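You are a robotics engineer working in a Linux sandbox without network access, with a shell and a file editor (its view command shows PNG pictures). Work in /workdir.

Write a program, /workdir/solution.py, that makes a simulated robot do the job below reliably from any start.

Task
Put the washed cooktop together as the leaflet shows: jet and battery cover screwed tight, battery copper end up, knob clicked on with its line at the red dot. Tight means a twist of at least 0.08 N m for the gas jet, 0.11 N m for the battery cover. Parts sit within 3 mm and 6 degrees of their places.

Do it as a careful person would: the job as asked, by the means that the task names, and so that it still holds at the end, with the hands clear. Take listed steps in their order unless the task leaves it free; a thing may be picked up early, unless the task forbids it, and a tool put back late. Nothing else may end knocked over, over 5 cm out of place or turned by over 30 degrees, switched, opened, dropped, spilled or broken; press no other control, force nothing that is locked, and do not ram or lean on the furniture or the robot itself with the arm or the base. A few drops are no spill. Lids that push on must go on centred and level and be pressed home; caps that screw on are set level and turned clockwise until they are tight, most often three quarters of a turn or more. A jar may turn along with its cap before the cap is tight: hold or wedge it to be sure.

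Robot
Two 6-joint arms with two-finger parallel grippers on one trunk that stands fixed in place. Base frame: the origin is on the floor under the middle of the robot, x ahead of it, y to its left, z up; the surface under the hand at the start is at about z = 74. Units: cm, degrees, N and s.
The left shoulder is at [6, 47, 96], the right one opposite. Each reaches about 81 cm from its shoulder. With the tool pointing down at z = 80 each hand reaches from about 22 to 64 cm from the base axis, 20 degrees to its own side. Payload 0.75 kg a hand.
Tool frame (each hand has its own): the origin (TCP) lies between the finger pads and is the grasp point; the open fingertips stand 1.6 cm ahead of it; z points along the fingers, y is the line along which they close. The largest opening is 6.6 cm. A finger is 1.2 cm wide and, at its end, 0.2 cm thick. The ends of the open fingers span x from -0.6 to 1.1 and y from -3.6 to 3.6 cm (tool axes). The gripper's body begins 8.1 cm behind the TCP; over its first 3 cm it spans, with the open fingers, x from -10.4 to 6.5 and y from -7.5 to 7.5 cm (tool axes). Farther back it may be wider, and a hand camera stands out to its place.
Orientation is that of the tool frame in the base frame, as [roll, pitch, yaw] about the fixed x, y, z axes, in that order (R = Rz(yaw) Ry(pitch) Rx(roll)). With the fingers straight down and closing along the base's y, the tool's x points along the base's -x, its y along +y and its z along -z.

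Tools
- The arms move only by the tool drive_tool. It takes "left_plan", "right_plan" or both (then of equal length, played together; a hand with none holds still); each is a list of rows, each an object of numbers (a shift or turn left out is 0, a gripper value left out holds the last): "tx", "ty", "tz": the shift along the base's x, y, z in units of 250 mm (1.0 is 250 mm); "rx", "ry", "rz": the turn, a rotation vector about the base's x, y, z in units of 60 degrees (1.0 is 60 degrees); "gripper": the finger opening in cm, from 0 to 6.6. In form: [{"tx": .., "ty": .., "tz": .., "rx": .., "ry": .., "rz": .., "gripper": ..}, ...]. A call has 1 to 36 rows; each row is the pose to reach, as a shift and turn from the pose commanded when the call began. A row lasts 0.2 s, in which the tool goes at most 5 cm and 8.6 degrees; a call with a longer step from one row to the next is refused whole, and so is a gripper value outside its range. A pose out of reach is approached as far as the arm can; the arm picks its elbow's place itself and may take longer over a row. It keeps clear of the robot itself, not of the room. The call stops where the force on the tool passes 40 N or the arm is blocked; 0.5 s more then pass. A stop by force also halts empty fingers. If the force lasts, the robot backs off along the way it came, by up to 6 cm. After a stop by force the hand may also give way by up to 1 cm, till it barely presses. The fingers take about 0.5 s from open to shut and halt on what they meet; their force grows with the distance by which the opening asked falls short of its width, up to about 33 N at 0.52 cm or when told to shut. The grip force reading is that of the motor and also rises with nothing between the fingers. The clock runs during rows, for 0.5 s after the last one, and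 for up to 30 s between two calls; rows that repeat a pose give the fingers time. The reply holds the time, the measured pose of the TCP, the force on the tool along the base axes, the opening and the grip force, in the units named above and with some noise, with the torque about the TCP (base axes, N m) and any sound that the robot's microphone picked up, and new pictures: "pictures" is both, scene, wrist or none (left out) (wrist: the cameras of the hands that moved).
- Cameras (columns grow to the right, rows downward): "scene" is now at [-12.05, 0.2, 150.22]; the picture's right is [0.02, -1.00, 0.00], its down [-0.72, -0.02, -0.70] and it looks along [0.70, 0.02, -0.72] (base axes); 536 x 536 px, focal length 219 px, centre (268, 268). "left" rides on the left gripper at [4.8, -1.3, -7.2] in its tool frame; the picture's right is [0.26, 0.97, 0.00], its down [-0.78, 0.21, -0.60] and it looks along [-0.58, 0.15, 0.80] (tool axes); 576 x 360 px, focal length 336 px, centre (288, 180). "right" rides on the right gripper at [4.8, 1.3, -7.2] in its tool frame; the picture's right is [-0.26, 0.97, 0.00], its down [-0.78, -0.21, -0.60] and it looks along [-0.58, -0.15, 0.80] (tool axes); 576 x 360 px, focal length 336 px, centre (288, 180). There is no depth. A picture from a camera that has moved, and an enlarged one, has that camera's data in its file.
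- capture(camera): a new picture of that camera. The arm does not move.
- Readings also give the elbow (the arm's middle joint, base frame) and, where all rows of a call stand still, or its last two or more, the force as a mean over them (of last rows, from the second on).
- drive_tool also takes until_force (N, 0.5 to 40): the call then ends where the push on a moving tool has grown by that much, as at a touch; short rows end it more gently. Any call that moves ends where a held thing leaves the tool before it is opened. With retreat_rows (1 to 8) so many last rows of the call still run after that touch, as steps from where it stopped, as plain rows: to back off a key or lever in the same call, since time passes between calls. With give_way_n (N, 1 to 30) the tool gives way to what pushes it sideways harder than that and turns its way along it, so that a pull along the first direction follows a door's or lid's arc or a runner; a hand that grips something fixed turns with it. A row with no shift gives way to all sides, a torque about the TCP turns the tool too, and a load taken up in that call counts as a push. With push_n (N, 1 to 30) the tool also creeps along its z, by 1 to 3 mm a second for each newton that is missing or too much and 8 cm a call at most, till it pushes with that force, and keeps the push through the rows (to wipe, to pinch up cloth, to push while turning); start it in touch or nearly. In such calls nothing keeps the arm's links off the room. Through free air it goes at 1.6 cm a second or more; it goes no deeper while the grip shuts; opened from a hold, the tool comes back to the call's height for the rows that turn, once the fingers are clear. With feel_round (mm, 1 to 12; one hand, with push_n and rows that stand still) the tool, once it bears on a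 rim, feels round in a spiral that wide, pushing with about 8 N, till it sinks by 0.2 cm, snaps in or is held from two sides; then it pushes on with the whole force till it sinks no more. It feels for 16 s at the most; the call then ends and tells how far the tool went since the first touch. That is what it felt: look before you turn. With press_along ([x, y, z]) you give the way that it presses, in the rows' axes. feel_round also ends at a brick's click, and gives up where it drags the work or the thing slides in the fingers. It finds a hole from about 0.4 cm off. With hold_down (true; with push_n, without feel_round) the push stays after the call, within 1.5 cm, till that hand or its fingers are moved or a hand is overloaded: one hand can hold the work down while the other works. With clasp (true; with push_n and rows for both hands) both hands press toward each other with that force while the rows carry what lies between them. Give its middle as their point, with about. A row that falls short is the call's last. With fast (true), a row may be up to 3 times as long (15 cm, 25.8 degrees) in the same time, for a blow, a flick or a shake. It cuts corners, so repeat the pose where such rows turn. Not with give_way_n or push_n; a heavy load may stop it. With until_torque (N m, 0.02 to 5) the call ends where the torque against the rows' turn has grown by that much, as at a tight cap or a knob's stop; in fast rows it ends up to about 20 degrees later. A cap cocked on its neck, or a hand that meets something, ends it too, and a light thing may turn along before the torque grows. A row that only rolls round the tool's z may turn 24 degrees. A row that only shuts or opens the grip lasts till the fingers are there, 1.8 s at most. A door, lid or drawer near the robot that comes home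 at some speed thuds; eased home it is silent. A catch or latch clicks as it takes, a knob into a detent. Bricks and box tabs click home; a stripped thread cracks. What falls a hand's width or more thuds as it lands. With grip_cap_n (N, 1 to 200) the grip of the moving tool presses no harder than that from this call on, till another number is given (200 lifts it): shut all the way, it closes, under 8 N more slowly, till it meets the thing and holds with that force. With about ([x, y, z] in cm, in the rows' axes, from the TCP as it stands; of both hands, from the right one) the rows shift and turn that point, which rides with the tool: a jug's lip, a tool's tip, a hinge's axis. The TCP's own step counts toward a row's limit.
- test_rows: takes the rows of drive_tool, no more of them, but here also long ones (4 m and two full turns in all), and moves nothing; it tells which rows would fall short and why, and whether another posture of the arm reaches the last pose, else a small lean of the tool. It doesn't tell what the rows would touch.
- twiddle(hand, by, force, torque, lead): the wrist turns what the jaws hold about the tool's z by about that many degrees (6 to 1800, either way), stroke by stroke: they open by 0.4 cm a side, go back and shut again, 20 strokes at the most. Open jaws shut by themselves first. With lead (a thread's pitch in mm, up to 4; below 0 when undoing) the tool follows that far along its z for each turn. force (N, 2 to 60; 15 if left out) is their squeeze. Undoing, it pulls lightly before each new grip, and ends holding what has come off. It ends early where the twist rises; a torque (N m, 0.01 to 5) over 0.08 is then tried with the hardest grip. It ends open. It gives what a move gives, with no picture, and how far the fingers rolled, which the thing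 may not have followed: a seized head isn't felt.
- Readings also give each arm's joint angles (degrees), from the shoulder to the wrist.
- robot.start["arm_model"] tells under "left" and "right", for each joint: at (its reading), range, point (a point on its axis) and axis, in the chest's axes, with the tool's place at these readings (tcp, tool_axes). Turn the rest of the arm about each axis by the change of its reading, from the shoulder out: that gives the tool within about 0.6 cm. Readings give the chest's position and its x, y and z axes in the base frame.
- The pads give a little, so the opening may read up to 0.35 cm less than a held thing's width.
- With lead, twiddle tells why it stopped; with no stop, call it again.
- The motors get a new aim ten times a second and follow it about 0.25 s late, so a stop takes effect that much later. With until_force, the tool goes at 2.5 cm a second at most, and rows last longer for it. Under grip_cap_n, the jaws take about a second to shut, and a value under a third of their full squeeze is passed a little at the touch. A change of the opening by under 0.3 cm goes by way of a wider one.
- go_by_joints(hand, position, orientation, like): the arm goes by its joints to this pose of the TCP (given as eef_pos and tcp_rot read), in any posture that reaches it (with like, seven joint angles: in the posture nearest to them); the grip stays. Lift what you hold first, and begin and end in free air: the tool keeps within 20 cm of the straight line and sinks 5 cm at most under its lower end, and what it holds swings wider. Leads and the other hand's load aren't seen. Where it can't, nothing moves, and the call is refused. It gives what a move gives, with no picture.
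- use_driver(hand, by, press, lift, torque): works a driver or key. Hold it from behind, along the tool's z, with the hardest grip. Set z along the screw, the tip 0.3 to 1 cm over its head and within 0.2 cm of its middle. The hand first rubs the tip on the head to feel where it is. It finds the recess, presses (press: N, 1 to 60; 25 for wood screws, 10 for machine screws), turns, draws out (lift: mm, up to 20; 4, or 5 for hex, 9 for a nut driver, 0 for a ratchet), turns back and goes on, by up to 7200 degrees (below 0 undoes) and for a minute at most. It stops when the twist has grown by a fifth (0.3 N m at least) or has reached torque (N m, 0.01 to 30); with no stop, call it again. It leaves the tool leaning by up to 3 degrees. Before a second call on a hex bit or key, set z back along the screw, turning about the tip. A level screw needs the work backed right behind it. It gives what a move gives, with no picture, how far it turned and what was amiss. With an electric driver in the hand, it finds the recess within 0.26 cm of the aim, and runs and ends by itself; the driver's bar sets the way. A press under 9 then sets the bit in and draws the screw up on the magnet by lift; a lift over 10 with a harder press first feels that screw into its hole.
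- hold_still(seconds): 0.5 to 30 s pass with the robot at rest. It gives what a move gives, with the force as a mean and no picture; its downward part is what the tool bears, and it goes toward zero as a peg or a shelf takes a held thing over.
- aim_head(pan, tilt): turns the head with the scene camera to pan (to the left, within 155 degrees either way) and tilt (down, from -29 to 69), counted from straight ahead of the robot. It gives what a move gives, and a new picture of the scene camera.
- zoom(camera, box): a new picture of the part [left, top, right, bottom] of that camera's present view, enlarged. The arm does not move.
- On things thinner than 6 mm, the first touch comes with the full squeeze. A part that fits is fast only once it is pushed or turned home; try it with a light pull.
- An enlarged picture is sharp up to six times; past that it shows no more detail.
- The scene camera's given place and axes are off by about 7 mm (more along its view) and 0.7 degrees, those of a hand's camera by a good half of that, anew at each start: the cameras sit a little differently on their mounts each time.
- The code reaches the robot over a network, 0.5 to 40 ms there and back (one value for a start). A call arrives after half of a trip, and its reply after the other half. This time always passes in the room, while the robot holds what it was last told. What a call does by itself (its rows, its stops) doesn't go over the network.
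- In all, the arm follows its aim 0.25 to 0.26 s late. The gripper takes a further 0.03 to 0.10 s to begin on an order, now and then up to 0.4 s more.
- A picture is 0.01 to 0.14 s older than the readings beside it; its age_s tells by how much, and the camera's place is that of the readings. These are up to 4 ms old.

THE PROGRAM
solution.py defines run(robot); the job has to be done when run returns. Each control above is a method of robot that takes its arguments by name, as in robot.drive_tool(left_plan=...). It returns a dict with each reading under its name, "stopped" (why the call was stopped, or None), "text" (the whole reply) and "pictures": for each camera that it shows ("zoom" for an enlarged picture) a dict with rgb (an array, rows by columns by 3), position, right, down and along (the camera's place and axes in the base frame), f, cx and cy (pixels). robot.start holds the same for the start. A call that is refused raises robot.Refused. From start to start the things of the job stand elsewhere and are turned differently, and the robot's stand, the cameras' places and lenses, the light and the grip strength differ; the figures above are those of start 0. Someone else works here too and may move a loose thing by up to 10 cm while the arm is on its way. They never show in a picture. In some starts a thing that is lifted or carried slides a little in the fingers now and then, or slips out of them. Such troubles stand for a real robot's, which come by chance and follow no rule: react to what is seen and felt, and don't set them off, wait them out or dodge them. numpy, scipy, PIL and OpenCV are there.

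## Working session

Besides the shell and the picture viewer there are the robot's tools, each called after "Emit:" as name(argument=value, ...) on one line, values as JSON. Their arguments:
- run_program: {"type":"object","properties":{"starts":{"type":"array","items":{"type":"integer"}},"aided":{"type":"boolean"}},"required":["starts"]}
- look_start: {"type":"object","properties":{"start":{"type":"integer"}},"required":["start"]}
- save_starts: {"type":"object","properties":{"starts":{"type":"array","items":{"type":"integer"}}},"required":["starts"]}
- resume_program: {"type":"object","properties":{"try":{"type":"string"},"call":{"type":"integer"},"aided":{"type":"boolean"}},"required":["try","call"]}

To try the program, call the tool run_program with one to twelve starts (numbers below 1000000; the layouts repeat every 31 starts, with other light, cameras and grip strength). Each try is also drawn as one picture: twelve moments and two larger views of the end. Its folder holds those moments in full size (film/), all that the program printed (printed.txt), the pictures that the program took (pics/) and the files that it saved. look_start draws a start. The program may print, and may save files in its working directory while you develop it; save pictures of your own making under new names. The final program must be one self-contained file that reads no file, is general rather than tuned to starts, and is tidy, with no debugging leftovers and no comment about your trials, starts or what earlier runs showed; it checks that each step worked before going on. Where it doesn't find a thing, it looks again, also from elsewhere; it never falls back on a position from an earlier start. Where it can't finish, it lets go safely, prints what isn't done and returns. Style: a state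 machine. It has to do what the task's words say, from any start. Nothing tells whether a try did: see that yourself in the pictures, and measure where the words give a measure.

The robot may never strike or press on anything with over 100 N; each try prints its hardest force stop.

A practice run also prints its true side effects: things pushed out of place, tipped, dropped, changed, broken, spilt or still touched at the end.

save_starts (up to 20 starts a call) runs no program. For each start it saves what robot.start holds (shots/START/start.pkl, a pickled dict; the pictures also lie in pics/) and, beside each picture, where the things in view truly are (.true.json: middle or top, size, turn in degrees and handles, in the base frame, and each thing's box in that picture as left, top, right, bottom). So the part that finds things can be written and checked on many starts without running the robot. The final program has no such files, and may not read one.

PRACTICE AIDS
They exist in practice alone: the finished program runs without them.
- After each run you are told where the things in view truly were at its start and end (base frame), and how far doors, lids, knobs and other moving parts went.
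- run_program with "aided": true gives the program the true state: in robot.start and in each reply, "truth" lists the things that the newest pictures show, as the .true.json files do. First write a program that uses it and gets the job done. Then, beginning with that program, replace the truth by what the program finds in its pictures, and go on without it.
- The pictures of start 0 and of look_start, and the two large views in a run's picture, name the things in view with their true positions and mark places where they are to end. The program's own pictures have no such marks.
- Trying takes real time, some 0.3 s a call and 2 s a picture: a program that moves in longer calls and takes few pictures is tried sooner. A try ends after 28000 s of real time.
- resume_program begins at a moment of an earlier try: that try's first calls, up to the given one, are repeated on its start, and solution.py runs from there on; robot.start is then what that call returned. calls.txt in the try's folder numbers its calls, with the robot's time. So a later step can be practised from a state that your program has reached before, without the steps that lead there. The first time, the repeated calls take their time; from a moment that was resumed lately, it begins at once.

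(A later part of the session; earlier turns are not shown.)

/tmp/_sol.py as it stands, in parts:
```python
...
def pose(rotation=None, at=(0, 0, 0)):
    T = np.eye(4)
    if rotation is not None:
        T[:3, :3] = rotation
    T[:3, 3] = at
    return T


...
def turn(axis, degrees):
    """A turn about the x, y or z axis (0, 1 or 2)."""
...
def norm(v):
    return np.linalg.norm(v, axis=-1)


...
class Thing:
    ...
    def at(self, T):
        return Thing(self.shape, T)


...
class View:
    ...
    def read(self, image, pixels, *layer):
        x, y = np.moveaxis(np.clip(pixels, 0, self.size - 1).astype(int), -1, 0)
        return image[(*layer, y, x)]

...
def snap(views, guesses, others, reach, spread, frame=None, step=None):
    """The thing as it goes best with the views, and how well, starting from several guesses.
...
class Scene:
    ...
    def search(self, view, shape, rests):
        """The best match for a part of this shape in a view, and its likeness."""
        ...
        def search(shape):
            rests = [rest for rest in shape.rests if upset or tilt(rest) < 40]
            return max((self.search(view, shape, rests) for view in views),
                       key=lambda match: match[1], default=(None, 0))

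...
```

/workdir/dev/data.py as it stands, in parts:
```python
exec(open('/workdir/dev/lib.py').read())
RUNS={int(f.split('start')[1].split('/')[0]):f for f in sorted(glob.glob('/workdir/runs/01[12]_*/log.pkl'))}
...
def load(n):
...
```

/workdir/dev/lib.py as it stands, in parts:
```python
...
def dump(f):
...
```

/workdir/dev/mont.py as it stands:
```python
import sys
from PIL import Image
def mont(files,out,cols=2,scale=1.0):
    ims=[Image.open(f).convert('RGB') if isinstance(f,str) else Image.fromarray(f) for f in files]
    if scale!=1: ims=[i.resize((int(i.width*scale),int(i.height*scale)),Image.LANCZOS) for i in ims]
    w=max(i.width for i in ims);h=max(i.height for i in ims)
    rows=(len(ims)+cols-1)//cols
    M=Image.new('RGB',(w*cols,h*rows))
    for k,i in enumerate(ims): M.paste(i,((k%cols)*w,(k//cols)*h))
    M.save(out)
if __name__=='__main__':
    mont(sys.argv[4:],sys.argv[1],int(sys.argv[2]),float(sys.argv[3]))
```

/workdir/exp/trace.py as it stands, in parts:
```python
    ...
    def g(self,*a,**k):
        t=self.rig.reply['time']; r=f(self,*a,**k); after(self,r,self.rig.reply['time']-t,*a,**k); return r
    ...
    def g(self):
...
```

View /workdir/runs/022_start0/film.png

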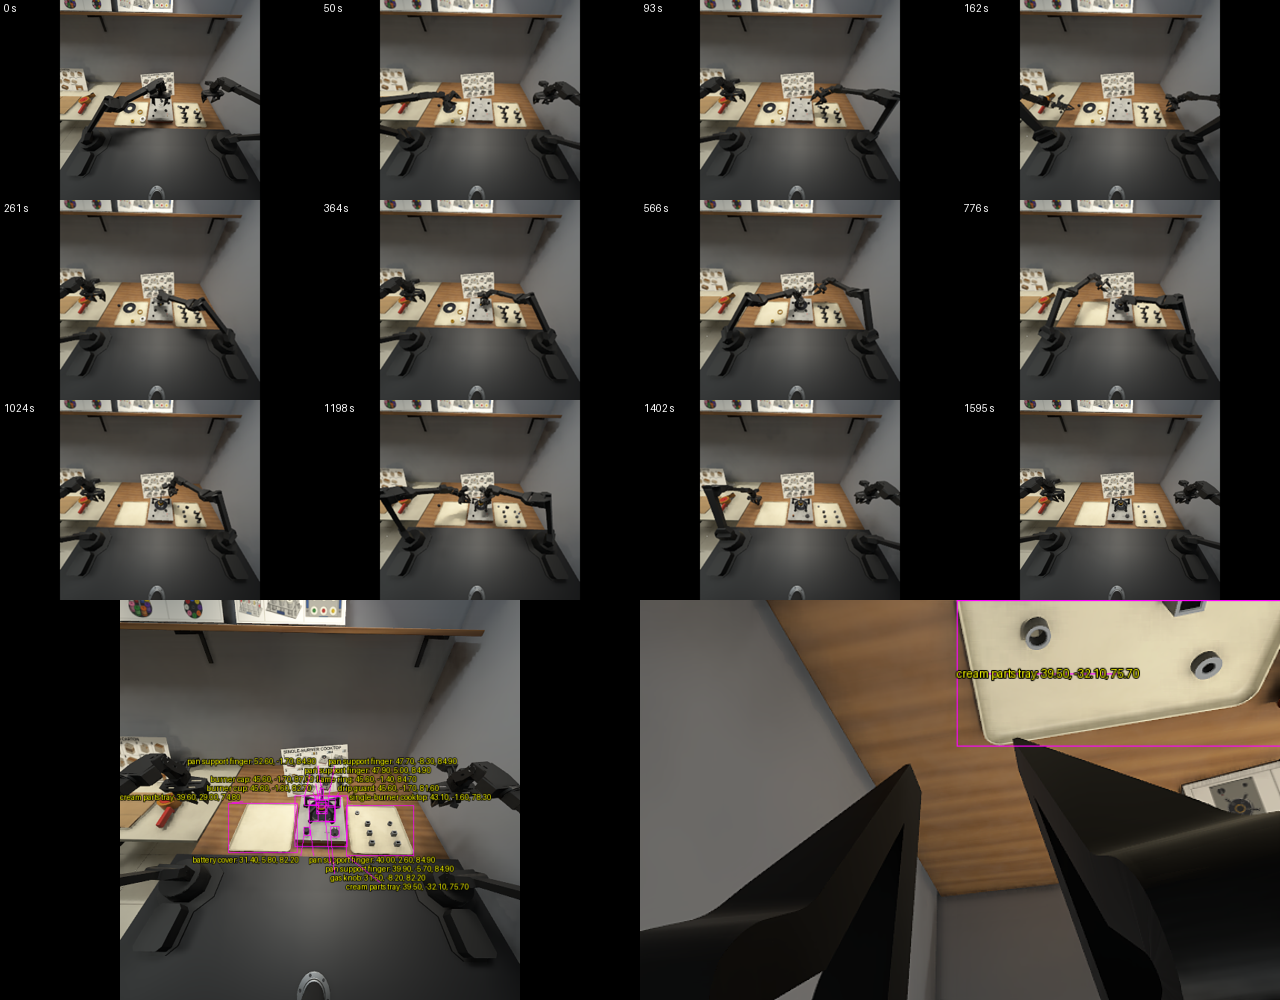

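```bash
cd /workdir
cat > dev/tr.sh <<'E'
#!/bin/bash
# tr.sh run start pattern before after
grep -v "  reg \|     search" /workdir/runs/$1_start$2/trace.txt | grep -B${4:-8} -A${5:-0} "$3" | cut -c1-${W:-170}
E
chmod +x dev/tr.sh; dev/tr.sh 022 1 TROUBLE 5 | head -90
```

```text
 478.2   snap o007_choose_guard.jpg score 0.7 moved [ 0.14  0.08 -0.06 -0.32 -0.2   0.  ] at [58.32 38.3  75.19] tilt 0.38
 478.2 PICK drip guard q2=80 left str0 pinch0 lean13 az56 cost0.2
 486.2   snap o008_pick_guard.jpg score 0.62 moved [-0.35 -0.18  0.02  0.67 -1.45  0.01] at [57.95 38.11 75.22] tilt 1.69
 491.8   STOP stopped in row 2 (left hand): the force on the tool passed its limit at 46 N (the readings are from after the stop); the commanded pose is now the measured 
 492.7   grip left 1.3 -> 1.29 0.1 
 494.6 TROUBLE the left arm was stopped: stopped in row 2 (left hand): the force on the tool passed its limit at 46 N (the readings are from after the stop); the commande
--
 723.3   grip left 0 -> 3.31 22.9 
 725.5 CARRY burner crown
 733.6 ALIGN burner crown q2=62 left str0 pinch0 lean41 az-58 cost0.7
 744.9   snap o026_align_crown.jpg score 0.39 moved [ 0.06 -0.2   0.11 -0.94  0.3   0.  ] at [55.02 -0.1  88.17] tilt 0.48
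 744.9   snap o027_align_crown.jpg score 0.41 moved [  1.21  -2.09  -0.69 -42.15 -25.01   0.97] at [55.01 -0.11 88.15] tilt 1.34
 744.9 TROUBLE the burner crown is not to be seen in the hand
--
 997.6   snap o046_choose_support.jpg score 0.67 moved [ 0.04 -0.08  0.02 -0.73 -0.72  0.17] at [ 39.63 -24.57  78.59] tilt 0.79
 997.6 PICK pan support 2 q2=88 right str0 pinch3 lean24 az-88 cost0.8
1004.7   snap o047_pick_support.jpg score 0.47 moved [-0.83 -0.48 -0.   -0.05 -0.54 -0.04] at [ 38.76 -25.05  78.59] tilt 1.15
1009.4   STOP stopped in row 2 (right hand): the force on the tool passed its limit at 44 N (the readings are from after the stop); the commanded pose is now the measured
1010.4   grip right 2.1 -> 2.03 0.1 
1011.7 TROUBLE the right arm was stopped: stopped in row 2 (right hand): the force on the tool passed its limit at 44 N (the readings are from after the stop); the comman
--
1016.0 CHOOSE pan support 2
1032.0   snap o048_choose_support.jpg score 0.66 moved [-0.15  0.07  0.01  0.12  0.74  0.41] at [ 39.72 -24.53  78.6 ] tilt 1.04
1032.0   cpu 8.24
1032.0 PICK pan support 2 q2=87 right str0 pinch3 lean24 az-90 cost0.8
1038.4   snap o049_pick_support.jpg score 0.4 moved [-0.83 -0.53  0.    0.04 -0.53 -0.02] at [ 38.85 -25.06  78.6 ] tilt 0.71
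1038.4 TROUBLE the pan support 2 is not where it was
--
1062.6   cpu 8.29
1062.6 PICK pan support 2 q2=86 right str0 pinch3 lean25 az-92 cost0.9
1070.2   snap o051_pick_support.jpg score 0.44 moved [-0.66 -0.56  0.    0.12 -0.26 -0.16] at [ 39.03 -25.13  78.58] tilt 1.7
1075.2   STOP stopped in row 2 (right hand): the force on the tool passed its limit at 42 N (the readings are from after the stop); the commanded pose is now the measured
1076.6   grip right 2.1 -> 2.11 0.1 
1077.9 TROUBLE the right arm was stopped: stopped in row 2 (right hand): the force on the tool passed its limit at 42 N (the readings are from after the stop); the comman
--
1099.2   cpu 8.13
1099.2 PICK pan support 2 q2=87 right str0 pinch3 lean25 az-90 cost0.8
1106.8   snap o053_pick_support.jpg score 0.43 moved [-0.87 -0.35 -0.   -0.25 -0.6   0.63] at [ 38.69 -24.9   78.55] tilt 1.42
1111.6   STOP stopped in row 2 (right hand): the force on the tool passed its limit at 43 N (the readings are from after the stop); the commanded pose is now the measured
1112.5   grip right 2.1 -> 2.03 0.1 
1113.8 TROUBLE the right arm was stopped: stopped in row 2 (right hand): the force on the tool passed its limit at 43 N (the readings are from after the stop); the comman
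--
1118.2 CHOOSE pan support 2
1137.1   snap o054_choose_support.jpg score 0.67 moved [ 0.04  0.02  0.03 -0.24 -0.39  0.7 ] at [ 39.79 -24.58  78.58] tilt 1.35
1137.1   cpu 8.31
1137.1 PICK pan support 2 q2=87 right str0 pinch3 lean25 az-88 cost0.8
1145.3   snap o055_pick_support.jpg score 0.4 moved [-0.84 -0.5  -0.   -0.01 -0.56  0.04] at [ 38.9  -25.08  78.58] tilt 1.55
1145.3 TROUBLE the pan support 2 is not where it was
--
1169.5   cpu 8.93
1169.5 PICK pan support 2 q2=88 right str0 pinch3 lean25 az-88 cost0.8
1177.8   snap o057_pick_support.jpg score 0.42 moved [-0.84 -0.51 -0.    0.03 -0.56 -0.04] at [ 38.87 -25.1   78.59] tilt 1.25
1183.4   STOP stopped in row 2 (right hand): the force on the tool passed its limit at 55 N (the readings are from after the stop); the commanded pose is now the measured
1184.8   grip right 2.1 -> 2.07 0.0 
1186.2 TROUBLE the right arm was stopped: stopped in row 2 (right hand): the force on the tool passed its limit at 55 N (the readings are from after the stop); the comman
--
1190.5 CHOOSE pan support 2
1206.7   snap o058_choose_support.jpg score 0.67 moved [-0.01  0.06 -0.02  0.09  0.04  0.36] at [ 39.74 -24.54  78.58] tilt 0.87
1206.7   cpu 8.34
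1206.7 PICK pan support 2 q2=88 right str0 pinch3 lean24 az-89 cost0.8
1213.0   snap o059_pick_support.jpg score 0.37 moved [-0.81 -0.47 -0.   -0.06 -0.5   0.14] at [ 38.89 -25.01  78.58] tilt 0.96
1213.0 TROUBLE the pan support 2 is not where it was
--
1217.5   found [('support', [39.8, -24.6, 78.6], 0), ('support', [45.6, -24.5, 78.6], 0), ('support', [39.8, -37.6, 78.6], 0), ('support', [45.8, -37.5, 78.6], 0), ('cove
1217.5 CHOOSE pan support 2
1236.0   snap o060_choose_support.jpg score 0.67 moved [ 0.05  0.    0.03 -0.37 -0.56  0.5 ] at [ 39.75 -24.57  78.59] tilt 1.26
1236.0 PICK pan support 2 q2=88 right str0 pinch3 lean25 az-88 cost0.8
1244.1   snap o061_pick_support.jpg score 0.4 moved [-0.83 -0.61 -0.    0.16 -0.53 -0.04] at [ 38.88 -25.19  78.59] tilt 1.31
1244.1 TROUBLE the pan support 2 is not where it was
--
1264.5   cpu 8.38
1264.5 PICK pan support 2 q2=88 right str0 pinch3 lean24 az-89 cost0.8
1270.0   snap o063_pick_support.jpg score 0.44 moved [-0.85 -0.42 -0.   -0.13 -0.56  0.02] at [ 38.87 -24.94  78.56] tilt 1.05
1274.8   STOP stopped in row 2 (right hand): the force on the tool passed its limit at 44 N (the readings are from after the stop); the commanded pose is now the measured
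1276.2   grip right 2.1 -> 2.11 0.0 
1277.5 TROUBLE the right arm was stopped: stopped in row 2 (right hand): the force on the tool passed its limit at 44 N (the readings are from after the stop); the comman
```

```bash
cd /workdir && for s in 0 1 4 7; do echo start $s; grep "snap o..._pick" runs/022_start$s/trace.txt | awk '{printf "%s %s ", substr($3,11,5),$5; $1=$2=$3=$4=$5=$6=""; print}' | sed 's/  */ /g; s/\[ /[/g' | awk '{printf "%s %s %s %s | ",$1,$2,$3,$4}'; echo; done; grep "  W " runs/022_start*/trace.txt; grep "  reg" runs/022_start1/trace.txt | awk '{printf "%s;", substr($0,14)}' | sed 's/  */ /g' | cut -c1-1500; cd runs/022_start1; python3 ../../dev/mont.py /tmp/m.jpg 2 0.8 o046*.jpg o047*.jpg o007*.jpg o008*.jpg
```

```text
start 0
jet.j 0.63 [0.01 0. | guard 0.51 [0.06 0.3 | cup.j 0.65 [0.02 0.03 | ring. 0.59 [-0. 0.02 | crown 0.66 [-0.01 -0. | cap.j 0.76 [-0.04 0. | suppo 0.63 [-0.09 -0.47 | suppo 0.57 [0.06 0.02 | suppo 0.67 [-0.05 0.04 | suppo 0.68 [0.04 0.03 | suppo 0.66 [0.01 -0.07 | batte 0.42 [-0.03 0.11 | knob. 0.66 [-0. 0.01 | cover 0.54 [-0.03 0.02 | 
start 1
jet.j 0.66 [0.05 0.03 | guard 0.62 [-0.35 -0.18 | guard 0.46 [0.07 -0.38 | cup.j 0.7 [-0.01 0.02 | ring. 0.52 [-0.01 0.02 | crown 0.69 [0.01 -0.02 | cap.j 0.67 [-0.03 -0.07 | suppo 0.65 [0.05 0.07 | suppo 0.47 [-0.83 -0.48 | suppo 0.4 [-0.83 -0.53 | suppo 0.44 [-0.66 -0.56 | suppo 0.43 [-0.87 -0.35 | suppo 0.4 [-0.84 -0.5 | suppo 0.42 [-0.84 -0.51 | suppo 0.37 [-0.81 -0.47 | suppo 0.4 [-0.83 -0.61 | suppo 0.44 [-0.85 -0.42 | 
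start 4
jet.j 0.71 [0.01 -0.03 | guard 0.6 [0. -0.22 | guard 0.49 [-0.08 -0.09 | cup.j 0.74 [0.02 -0. | ring. 0.63 [-0. -0. | crown 0.64 [0.04 0.02 | cap.j 0.74 [-0.01 -0. | suppo 0.63 [-0.02 -0.1 | suppo 0.65 [-0.05 0.53 | suppo 0.67 [-0.02 0.03 | suppo 0.64 [0.01 0.02 | suppo 0.68 [0.02 -0. | batte 0.59 [-0.03 -0.02 | knob. 0.63 [-0.01 0.02 | cover 0.55 [0.04 -0.05 | 
start 7
jet.j 0.71 [0.09 0.07 | guard 0.57 [-0.16 -0.15 | cup.j 0.67 [-0.01 -0.01 | ring. 0.6 [-0.06 0.1 | crown 0.71 [0.01 -0.02 | cap.j 0.72 [0.05 -0.01 | suppo 0.6 [0.09 -0.01 | suppo 0.64 [0.18 -0.46 | suppo 0.55 [0.19 -0.53 | suppo 0.64 [0.08 -0.17 | suppo 0.69 [0.06 0.07 | batte 0.46 [0.08 0.22 | knob. 0.64 [-0. 0. | cover 0.71 [0.05 0. | 
runs/022_start0/trace.txt: 124.8   W [45.76 -0.94 80.8   0.    0.    0.66]
runs/022_start1/trace.txt: 114.8   W [54.99 -0.1  80.8  -0.    0.    1.71]
runs/022_start4/trace.txt: 122.3   W [45.09 -1.46 80.8   0.    0.    1.52]
runs/022_start7/trace.txt: 122.4   W [52.8  -1.35 80.8   0.    0.   -0.27]
0.83 [ 0.03 -0.05 -0. ];0.82 [ 0.01 0.01 -0.03];0.85 [-0.01 0.03 -0.02];0.84 [ 0.02 -0. 0.02];0.82 [-0. 0.08 -0.02];0.87 [ 0.02 -0.08 -0.03];0.73 [ 0.06 -0.06 -0.05];0.93 [ 0.03 -0.05 -0. ];0.88 [ 0.07 -0.08 -0.02];0.8 [ 0.04 -0.04 -0.04];0.85 [ 0.05 -0.05 -0.01];0.87 [ 0.05 -0.08 -0.06];0.91 [-0.02 -0.07 0.02];0.9 [ 0.06 -0.06 -0.01];0.85 [ 0.06 -0.07 0. ];0.85 [ 0. -0.08 0.01];0.87 [ 0.1 -0.07 0. ];0.89 [ 0.08 -0.06 0. ];0.87 [ 0.06 -0.07 -0.05];0.89 [ 0.05 -0.05 0.03];0.89 [ 0.06 -0.04 -0.01];0.86 [ 0.05 -0.04 0.01];0.89 [ 0.07 -0.05 0.03];0.74 [ 0.02 -0.01 -0.02];0.9 [ 0.04 -0.07 -0.01];0.91 [ 0.07 -0.07 0.01];0.78 [ 0.06 -0.04 -0.04];0.95 [ 0.09 -0.09 0.02];0.86 [ 0.07 -0.06 0.02];0.9 [ 0.1 -0.11 0. ];0.84 [ 0.06 -0.08 0.01];0.91 [ 0.03 -0.04 0.01];0.94 [ 0.01 -0.01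 0.02];0.88 [ 0.06 -0.06 0.02];0.89 [ 0.01 -0.01 0.02];0.86 [ 0.04 -0.08 0. ];0.94 [ 0.01 -0.02 0.03];0.85 [ 0.04 -0.04 0.03];0.89 [ 0.02 0. -0. ];0.0 [ 0. -0. 0.];0.91 [ 0.1 -0.09 -0.02];0.85 [ 0.04 -0.04 -0.04];0.0 [0. 0. 0.];0.89 [ 0.05 -0.06 -0.06];
```

View /tmp/m.jpg

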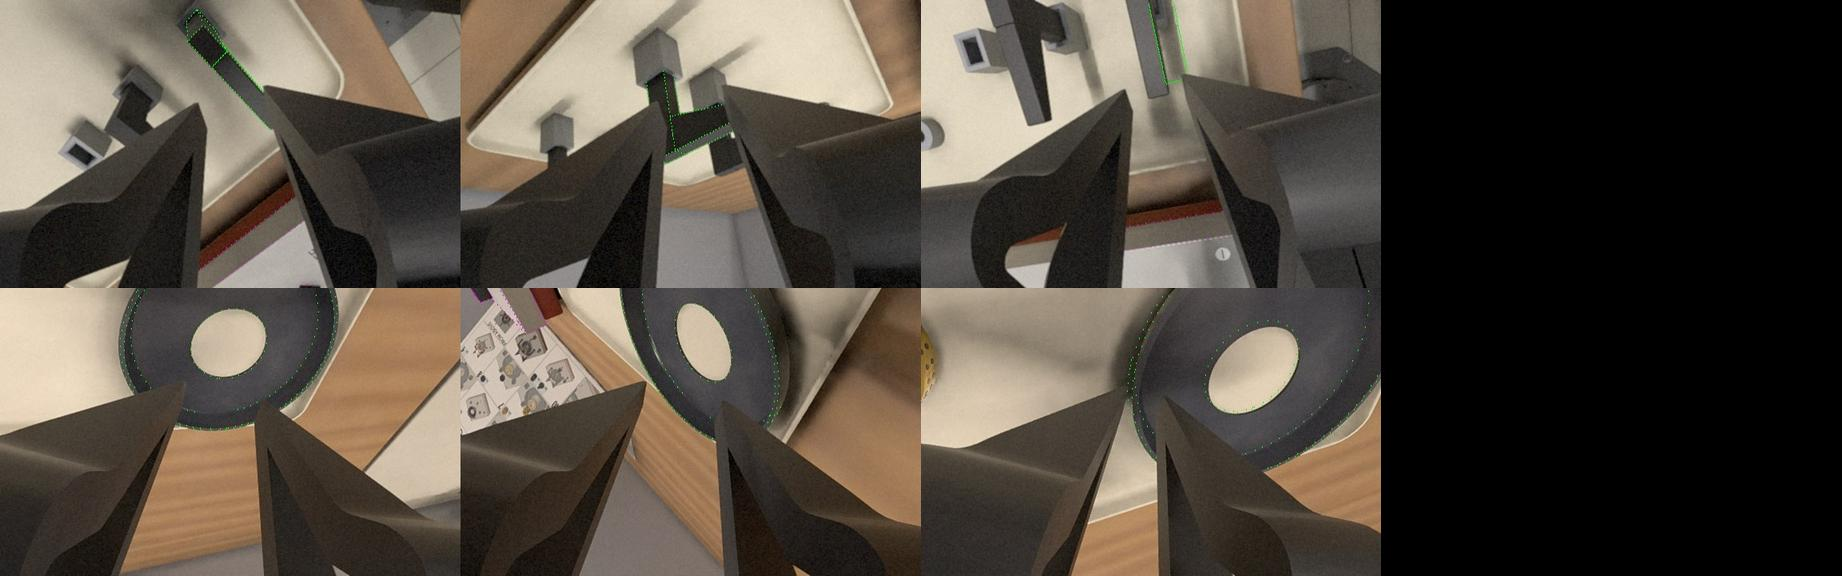

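```bash
cd /workdir && cat > dev/scores.py <<'E'
import sys,glob,re,collections
S=collections.defaultdict(list)
for r in sys.argv[1:]:
  for f in sorted(glob.glob(f'/workdir/runs/{r}_start*/trace.txt')):
    for l in open(f):
        m=re.search(r'snap (o\d+)_(\w+)_(\w+)\.jpg score ([\d.]+)',l)
        if m: S[m[3],m[2]].append((float(m[4]),f.split('/')[-2].replace('_start','/')+':'+m[1]))
for k in sorted(S):
    v=sorted(S[k]); print('%-8s %-10s n%3d med %.2f low'%(*k,len(v),v[len(v)//2][0]),' '.join('%.2f(%s)'%x for x in v[:3] if x[0]<.5))
E
python3 dev/scores.py 022; python3 dev/mont.py /tmp/m.jpg 1 0.8 runs/022_start1/o026*.jpg $(ls runs/022_start7/o0*align_cup.jpg | head -1) $(ls runs/022_start0/o*hand_over*.jpg | head -2)
```

```text
battery  align      n  6 med 0.53 low 0.49(022/0:o061)
battery  check      n  3 med 0.68 low 
battery  choose     n  3 med 0.57 low 
battery  pick       n  3 med 0.46 low 0.42(022/0:o060) 0.46(022/7:o064)
cap      align      n 11 med 0.54 low 0.45(022/4:o037) 0.48(022/1:o035) 0.48(022/7:o036)
cap      check      n  4 med 0.66 low 
cap      choose     n 12 med 0.68 low 0.37(022/4:o034) 0.47(022/1:o032) 0.47(022/7:o032)
cap      pick       n  4 med 0.74 low 
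cover    align      n  5 med 0.56 low 
cover    check      n  6 med 0.63 low 
cover    choose     n  3 med 0.62 low 
cover    pick       n  3 med 0.55 low 
crown    align      n 10 med 0.45 low 0.39(022/1:o026) 0.41(022/1:o027) 0.42(022/0:o021)
crown    check      n  4 med 0.60 low 0.49(022/0:o023)
crown    choose     n  9 med 0.38 low 0.16(022/4:o025) 0.17(022/4:o027) 0.18(022/4:o026)
crown    pick       n  4 med 0.69 low 
cup      align      n 10 med 0.48 low 0.41(022/7:o015) 0.42(022/7:o016) 0.46(022/7:o017)
cup      check      n  4 med 0.64 low 
cup      choose     n  4 med 0.77 low 
cup      pick       n  4 med 0.70 low 
guard    align      n  7 med 0.61 low 0.43(022/1:o011)
guard    check      n  4 med 0.65 low 
guard    choose     n  6 med 0.68 low 
guard    pick       n  6 med 0.57 low 0.46(022/1:o010) 0.49(022/4:o010)
jet      align      n  7 med 0.50 low 0.41(022/7:o003) 0.46(022/7:o004) 0.49(022/4:o003)
jet      check      n  8 med 0.64 low 
jet      choose     n  4 med 0.63 low 
jet      pick       n  4 med 0.71 low 
knob     align      n  6 med 0.53 low 0.43(022/0:o067) 0.45(022/0:o068)
knob     check      n  3 med 0.60 low 
knob     choose     n  6 med 0.63 low 
knob     pick       n  3 med 0.64 low 
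ring     align      n  6 med 0.50 low 0.47(022/7:o023) 0.48(022/7:o022)
ring     check      n  4 med 0.64 low 
ring     choose     n  4 med 0.65 low 
ring     pick       n  4 med 0.60 low 
support  align      n 26 med 0.58 low 0.26(022/0:o051) 0.41(022/4:o062) 0.48(022/7:o050)
support  check      n 16 med 0.64 low 0.48(022/0:o039)
support  choose     n 25 med 0.67 low 
support  hand_over  n 16 med 0.57 low 0.26(022/4:o058) 0.40(022/4:o056) 0.41(022/0:o047)
support  pick       n 25 med 0.63 low 0.37(022/1:o059) 0.40(022/1:o049) 0.40(022/1:o055)
```

View /tmp/m.jpg

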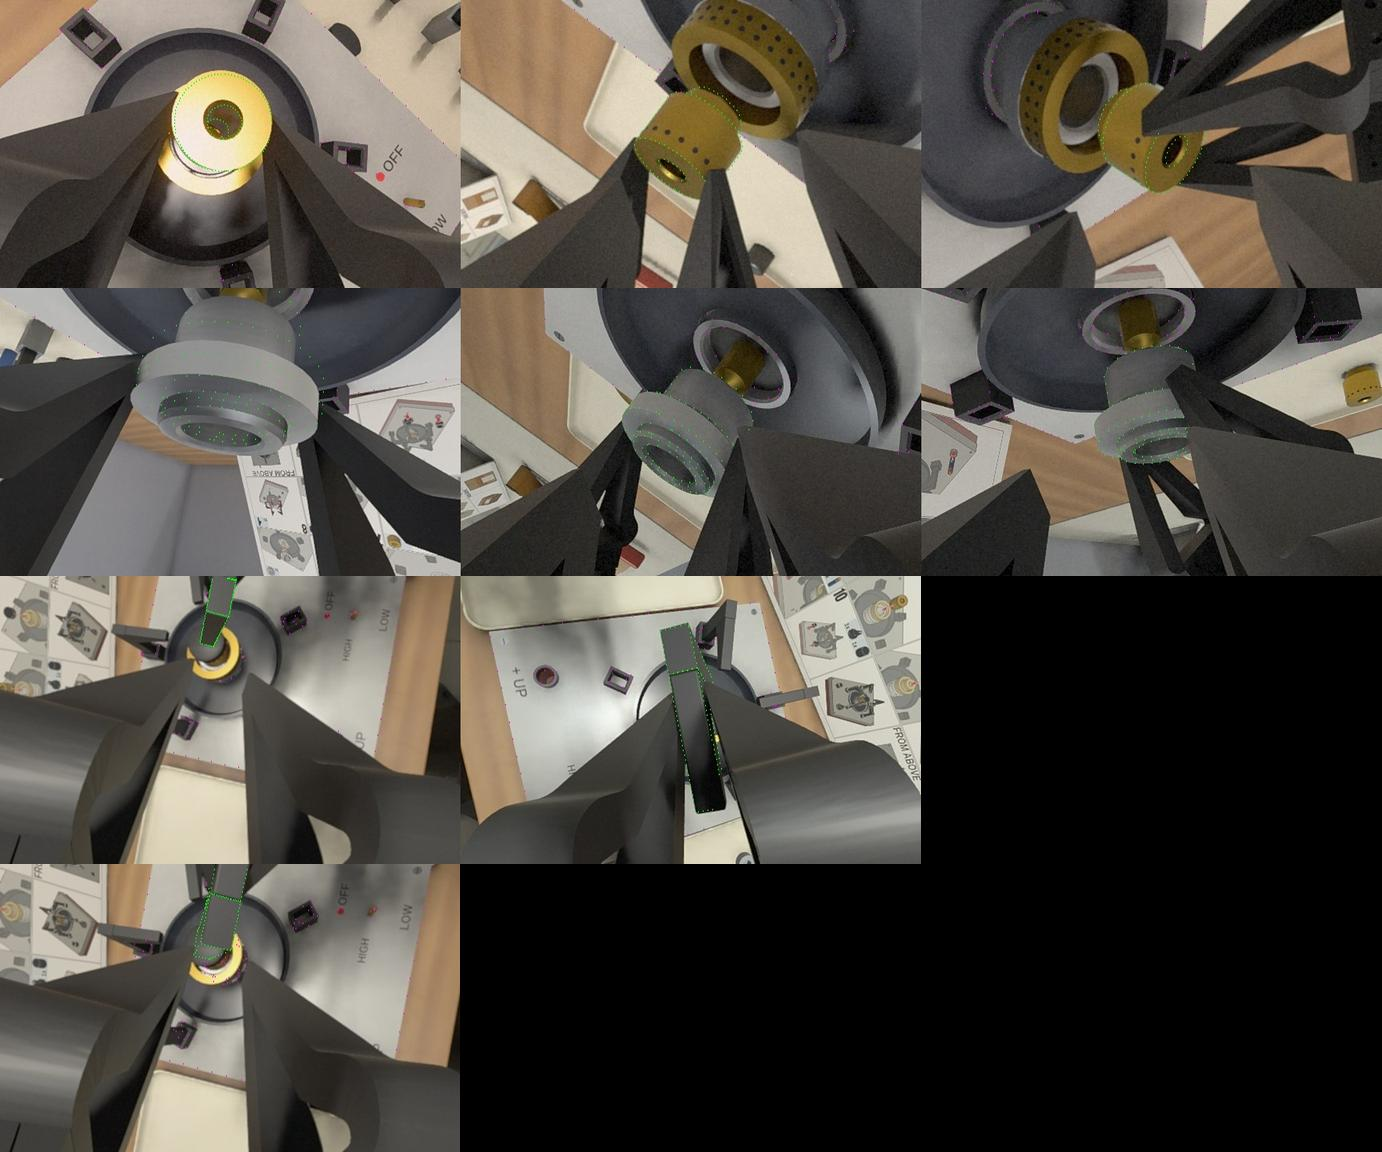

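```bash
cd /workdir && grep -B5 -A8 "o015_align" runs/022_start7/trace.txt | cut -c1-160; cat runs/022_start*/trace.txt | grep "  reg" | sed 's/\[/ /;s/\]/ /' | awk '{d=sqrt($4*$4+$5*$5+$6*$6); if (d>0.15 || ($3<0.65 && $3>0)) printf "%s %.2f | ",$3,d; n++} END {print n}'; dev/tr.sh 022 7 "cap does not go" 22 | cut -c1-130; dev/tr.sh 022 7 "refused" 3 | head -5
```

```text
 652.8 CARRY burner cup
 659.6 ALIGN burner cup q2=57 left str0 pinch0 lean35 az-50 cost0.4
 669.1   reg 0.95 [-0.01 -0.01  0.07]
 669.1   reg 0.91 [ 0.01 -0.05 -0.03]
 669.1   reg 0.96 [ 0.02 -0.05 -0.04]
 669.1   snap o015_align_cup.jpg score 0.41 moved [ 0.04  0.08  0.27  0.34 -0.88 -0.01] at [52.75 -1.32 85.48] tilt 0.83
 669.1   snap o016_align_cup.jpg score 0.42 moved [-1.22  1.59 -0.49 37.17 29.88  0.68] at [52.75 -1.32 85.48] tilt 0.83
 669.1 TROUBLE the burner cup is not to be seen in the hand
 669.1 RECOVER burner cup
 673.5 CARRY burner cup
 680.7 ALIGN burner cup q2=57 left str0 pinch0 lean35 az-50 cost0.4
 690.1   reg 0.94 [-0.01  0.    0.01]
 690.1   reg 0.96 [ 0.03 -0.05 -0.01]
 690.1   reg 0.96 [ 0.09 -0.06  0.  ]
0.81 0.18 | 0.82 0.15 | 0.6 0.04 | 284
 857.8 PICK burner cap q2=72 right str0 pinch0 lean36 az-9 cost0.4
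 864.7   snap o033_pick_cap.jpg score 0.72 moved [ 0.05 -0.01  0.01 -0.43 -0.42 -0.  ] at [ 69.83 -45.71  75.01] tilt 0.62
 870.1   settle right [-0.07  0.01 -0.1   0.16 -0.02  0.08] dt 4.0
 871.3   grip right 0 -> 3.67 29.0 
 873.4 CARRY burner cap
 879.6 ALIGN burner cap q2=65 right str0 pinch0 lean36 az39 cost0.3
 887.6   snap o034_align_cap.jpg score 0.51 moved [ 0.18  0.12  0.3   0.03 -1.   -0.  ] at [52.96 -1.24 89.37] tilt 1.17
 887.6   snap o035_align_cap.jpg score 0.55 moved [ -0.81  -0.43  -0.27 -30.7   37.59   0.48] at [52.76 -1.16 89.37] tilt 0.66
 887.6   misplacement [0.33 2.37 0.66]
 892.4   settle right [ 0.03  0.07 -0.02  0.2  -0.18  0.06] dt 4.8
 892.4 INSERT burner cap
 893.4    push [-0.18 -0.1  -0.19 -0.06  0.12  0.01] h 0.89 F [2 2 2] lag [1.01 0.22]
 894.3    push [-0.13 -0.03 -0.06 -0.06  0.12  0.01] h 0.83 F [-11 -11   1] lag [0.87 0.53]
 895.2    push [-0.12  0.01  0.    0.07  0.1   0.07] h 0.83 F [-8 -9  2] lag [0.9  0.52]
 896.1    push [ 0.13  0.    0.01  0.4  -0.27  0.08] h 0.83 F [-4 -4  3] lag [0.83 0.52]
 897.0    push [ 0.13 -0.04  0.12  0.14 -0.23  0.05] h 0.95 F [-11 -10   0] lag [ 0.87 -0.22]
 897.9    push [ 0.27  0.05  0.2   0.29 -0.51  0.01] h 0.86 F [-7 -7  2] lag [0.8  0.54]
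 898.8    push [ 0.25  0.04  0.19  0.34 -0.33 -0.08] h 0.85 F [5 4 4] lag [0.84 0.66]
 899.8    push [ 0.21  0.01  0.21  0.26 -0.13 -0.03] h 0.85 F [1 0 4] lag [0.93 0.79]
 903.3    circle 0.15 h 0.88
 906.8    circle 0.25 h 0.86
 910.3    circle 0.35 h 0.83
 910.3 TROUBLE the burner cap does not go in
 802.0   settle left [-0.01  0.1  -0.05 -0.08 -0.09  0.02] dt 2.2
 803.2   grip left 0 -> 3.3 28.8 
 805.3 CARRY burner crown
 805.3 TROUBLE the robot refused: row 25 steps farther than a row can; nothing moved
```

```bash
cd /workdir && python3 dev/mont.py /tmp/m.jpg 1 1 runs/022_start7/o03[456]*.jpg; sed -n '/cap does not go/,/CHOOSE/p' runs/022_start7/trace.txt | grep -v reg | cut -c1-150; grep -c circle runs/022_start*/trace.txt
```

```text
 910.3 TROUBLE the burner cap does not go in
 910.3 RECOVER burner cap
 911.8 CARRY burner cap
 920.3 ALIGN burner cap q2=67 right str0 pinch0 lean36 az38 cost0.3
 929.7   snap o036_align_cap.jpg score 0.48 moved [ 0.23 -0.05  0.01  0.9  -0.44  0.  ] at [53.1  -1.49 89.11] tilt 1.12
 929.7   snap o037_align_cap.jpg score 0.56 moved [ -0.64  -0.65  -0.55 -32.42  39.38   0.11] at [52.83 -1.59 89.1 ] tilt 2.82
 929.7   misplacement [0.16 2.1  2.82]
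 934.4   settle right [-0.03 -0.02  0.01  0.2   0.06  0.02] dt 4.7
 934.4 INSERT burner cap
 935.3    push [ 0.07 -0.11  0.17  0.54 -0.19 -0.41] h 1.28 F [1 1 3] lag [1.09 0.22]
 936.2    push [ 0.05 -0.06  0.04  0.29 -0.39  0.14] h 1.12 F [2 1 3] lag [1.12 0.25]
 937.1    push [ 0.04 -0.06 -0.03  0.3  -0.39  0.14] h 1.09 F [2 1 2] lag [1.13 0.15]
 938.1    push [ 0.07 -0.07 -0.04  0.29 -0.39  0.14] h 1.05 F [2 0 3] lag [1.09 0.14]
 939.0    push [-0.01 -0.15 -0.12  0.03 -0.09 -0.07] h 0.92 F [-8 -8  1] lag [1.05 0.14]
 939.9    push [-0.09  0.08 -0.05  0.52  0.06 -0.18] h 0.87 F [-5 -5  2] lag [0.97 0.19]
 940.8    push [ 0.01  0.14  0.29  0.56 -0.56  0.12] h 0.86 F [0 1 3] lag [1.17 0.22]
 941.7    push [-0.03  0.07 -0.    0.42 -0.41  0.22] h 0.66 F [1 3 4] lag [1.21 0.09]
 942.6    push [-0.04  0.07  0.06  0.36 -0.33  0.32] h 0.41 F [-1  1  4] lag [1.23 0.3 ]
 943.6    push [-0.07  0.01  0.11  0.41 -0.15  0.05] h 0.22 F [-8 -8  4] lag [1.4  0.22]
 944.5    push [-0.04  0.04  0.16  0.55 -0.3   0.06] h 0.23 F [-2 -2  6] lag [1.54 0.2 ]
 945.4    push [ 0.03  0.12  0.2   0.68 -0.45 -0.03] h 0.23 F [-1 -1  8] lag [1.6  0.39]
 946.3    push [ 0.03  0.13  0.17  0.52 -0.73  0.12] h 0.2 F [-2  0  7] lag [1.71 0.33]
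 947.2    push [ 0.03  0.13  0.19  0.52 -0.73  0.12] h 0.19 F [3 5 8] lag [1.83 0.35]
 947.2 CHECK burner cap
 949.7   grip right 4.9 -> 4.84 0.0 
 951.6   snap o038_check_cap.jpg score 0.66 moved [ 0.06 -0.16 -0.2  -1.4   0.5  -0.01] at [52.8  -1.5  86.99] tilt 0.9
 951.6   misplacement [ 0.09 -0.01  0.9 ]
 951.6 CHOOSE pan support 1
runs/022_start0/trace.txt:1
runs/022_start1/trace.txt:2
runs/022_start4/trace.txt:2
runs/022_start7/trace.txt:6
```

View /tmp/m.jpg

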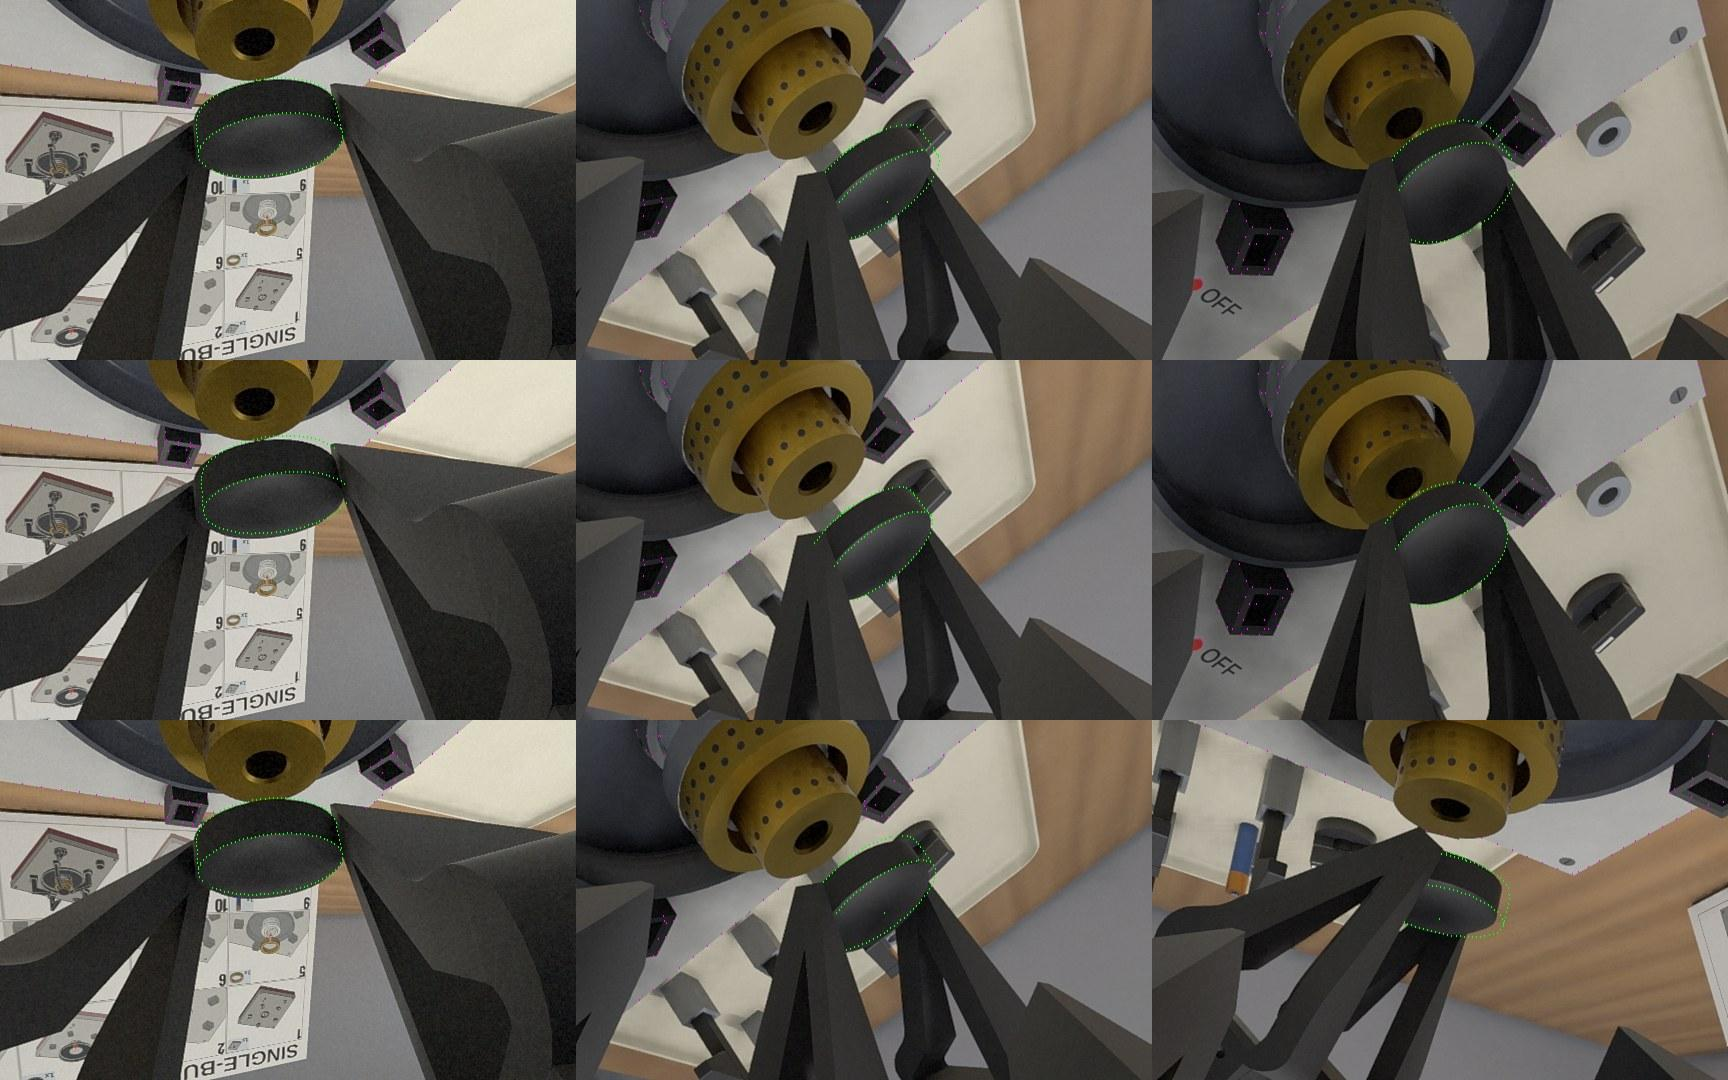

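```bash
cd /workdir && cat > /tmp/v1.py <<'E'
exec(open('/workdir/dev/lib.py').read())
rng=np.random.default_rng(0); k=int(sys.argv[1]); fs=sorted(glob.glob('/workdir/runs/022_start*/o*_pick_*.pkl'))
fs+= [f for f in sorted(glob.glob('/workdir/runs/022_start*/o*_hand_over_*.pkl')) if len(pickle.load(open(f,'rb'))['views'])==1]
for f in sorted(fs,key=lambda f:f.split('_')[-1])[k::2]:
    D=dump(f); g=D['g'][0]; sp=(.12,.12,.05,1,1,1.5)
    a,sa=snap(D['v'],[g],D['o'],(0,0,0),sp,step=.2); b,sb=snap(D['v'],[g],D['o'],(.6,.6,0),sp,step=.2)
    N=[]
    for r in (1.2,2,3,5):
        d=turn(2,rng.uniform(0,360))[:3,0]*r; N.append(snap(D['v'],[g.at(pose(at=d)@g.pose)],D['o'],(0,0,0),sp,step=.2)[1])
    print(f.split('start')[1][:-4].replace('_pick','')[:15].ljust(15),'%.2f %.2f | %.2f %.2f |'%(sa,norm(a.centre-g.centre),sb,norm(b.centre-g.centre)),' '.join('%2d'%(100*x) for x in N))
E
python3 /tmp/v1.py 0 > /tmp/a.txt & python3 /tmp/v1.py 1 > /tmp/b.txt; wait; paste /tmp/a.txt /tmp/b.txt
```

```text
0/o060_battery  0.40 0.07 | 0.44 0.31 |  7  0  0  0	4/o072_battery  0.59 0.02 | 0.60 0.04 |  2  0  0  0
7/o064_battery  0.45 0.05 | 0.45 0.20 |  0  0  0  0	0/o027_cap      0.76 0.05 | 0.76 0.05 |  8 11  2  3
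1/o034_cap      0.67 0.07 | 0.67 0.07 | 35 18  6 10	4/o036_cap      0.74 0.02 | 0.74 0.02 | 13 12 14  0
7/o033_cap      0.72 0.04 | 0.72 0.04 | 18 12 13  0	0/o071_cover    0.54 0.04 | 0.40 0.23 |  8  5 10  1
4/o083_cover    0.55 0.06 | 0.55 0.06 | 11 12  1  0	7/o075_cover    0.70 0.05 | 0.70 0.05 |  5 10  8  0
0/o020_crown    0.65 0.01 | 0.65 0.01 |  7  2  1  0	1/o025_crown    0.69 0.02 | 0.69 0.02 | 11  3  1  0
4/o029_crown    0.65 0.05 | 0.65 0.05 | 19  4  3  0	7/o026_crown    0.71 0.03 | 0.71 0.03 | 12  3  1  0
0/o011_cup      0.61 0.04 | 0.61 0.04 | 15 10 11  6	1/o015_cup      0.67 0.01 | 0.67 0.01 | 17 15 15  7
4/o015_cup      0.69 0.03 | 0.69 0.03 | 14  9 13  4	7/o014_cup      0.64 0.01 | 0.64 0.01 | 16 24 13  4
0/o007_guard    0.51 0.04 | 0.44 0.30 | 15  4  7  7	1/o008_guard    0.65 0.01 | 0.62 0.14 | 28 20 17 14
1/o010_guard    0.44 0.05 | 0.37 0.19 | 27 26 16 19	4/o008_guard    0.61 0.06 | 0.52 0.17 | 14 15 11  7
4/o010_guard    0.40 0.06 | 0.40 0.06 | 14  4  6  4	7/o009_guard    0.65 0.04 | 0.65 0.04 | 22 15 13  7
0/o002_jet      0.63 0.01 | 0.63 0.01 |  2  4  0  0	1/o002_jet      0.65 0.05 | 0.65 0.05 | 15  0  1  0
4/o002_jet      0.71 0.03 | 0.71 0.03 |  6  4  0  0	7/o002_jet      0.70 0.09 | 0.70 0.09 |  6  3  0  0
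0/o066_knob     0.66 0.01 | 0.66 0.01 | 25 18 15  7	4/o078_knob     0.64 0.03 | 0.64 0.03 | 15 11  5  1
7/o070_knob     0.64 0.01 | 0.64 0.01 | 20 13 10  0	0/o016_ring     0.60 0.04 | 0.60 0.04 | 13  9  2  4
1/o020_ring     0.54 0.02 | 0.54 0.02 |  9  2  1  0	4/o020_ring     0.67 0.04 | 0.67 0.04 | 10  3  2  2
7/o021_ring     0.65 0.11 | 0.65 0.11 |  7  2  1  7	0/o031_support  0.59 0.13 | 0.63 0.41 |  7  4  6  3
0/o036_support  0.57 0.05 | 0.57 0.05 | 18  2  1  1	0/o041_support  0.68 0.04 | 0.67 0.16 | 27  1  1  0
0/o045_support  0.67 0.03 | 0.67 0.03 | 27  2  5  1	0/o056_support  0.68 0.03 | 0.66 0.20 | 15  1  0  0
1/o041_support  0.66 0.04 | 0.66 0.04 | 41  0  0  0	1/o047_support  0.71 0.03 | 0.71 0.03 | 56  5  3  0
1/o049_support  0.63 0.01 | 0.62 0.12 | 25  1 16 13	1/o051_support  0.69 0.02 | 0.69 0.02 | 27  8 12 15
1/o053_support  0.70 0.05 | 0.70 0.05 |  1 35  7 16	1/o055_support  0.61 0.02 | 0.61 0.02 |  0 14 16 23
1/o057_support  0.64 0.04 | 0.64 0.04 |  0  0 11 29	1/o059_support  0.69 0.04 | 0.69 0.04 |  0  0 17 17
1/o061_support  0.67 0.01 | 0.66 0.12 |  0  0  3  0	1/o063_support  0.67 0.02 | 0.67 0.02 |  5  2  3  0
4/o041_support  0.65 0.02 | 0.65 0.02 | 18 35 14  4	4/o045_support  0.52 0.02 | 0.66 0.49 | 22 33 13  4
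4/o050_support  0.70 0.04 | 0.70 0.04 | 45  2  0  8	4/o054_support  0.66 0.02 | 0.66 0.02 | 40  0  0  2
4/o067_support  0.72 0.01 | 0.72 0.01 |  5 49  0  2	7/o040_support  0.60 0.12 | 0.61 0.18 | 15 37  4 23
7/o044_support  0.51 0.10 | 0.63 0.40 | 18  3 47  4	7/o049_support  0.66 0.10 | 0.68 0.15 | 15  0 33  2
7/o054_support  0.39 0.05 | 0.60 0.16 | 14  0  0 16	7/o060_support  0.66 0.03 | 0.66 0.03 | 11 10  1  1
0/o047_hand_ove 0.39 0.03 | 0.34 0.15 |  8 13  0 16	0/o050_hand_ove 0.11 0.03 | 0.43 0.51 | 20 19  0  5
1/o043_hand_ove 0.64 0.04 | 0.65 0.16 | 51 44  9  0	4/o056_hand_ove 0.17 0.03 | 0.32 0.43 | 23 12  0 18
4/o058_hand_ove 0.32 0.07 | 0.39 0.27 | 10  8  6 18	4/o061_hand_ove 0.31 0.06 | 0.44 0.30 | 29 18  6  5
7/o056_hand_ove 0.52 0.11 | 0.51 0.21 |  7 10  8 18	
```

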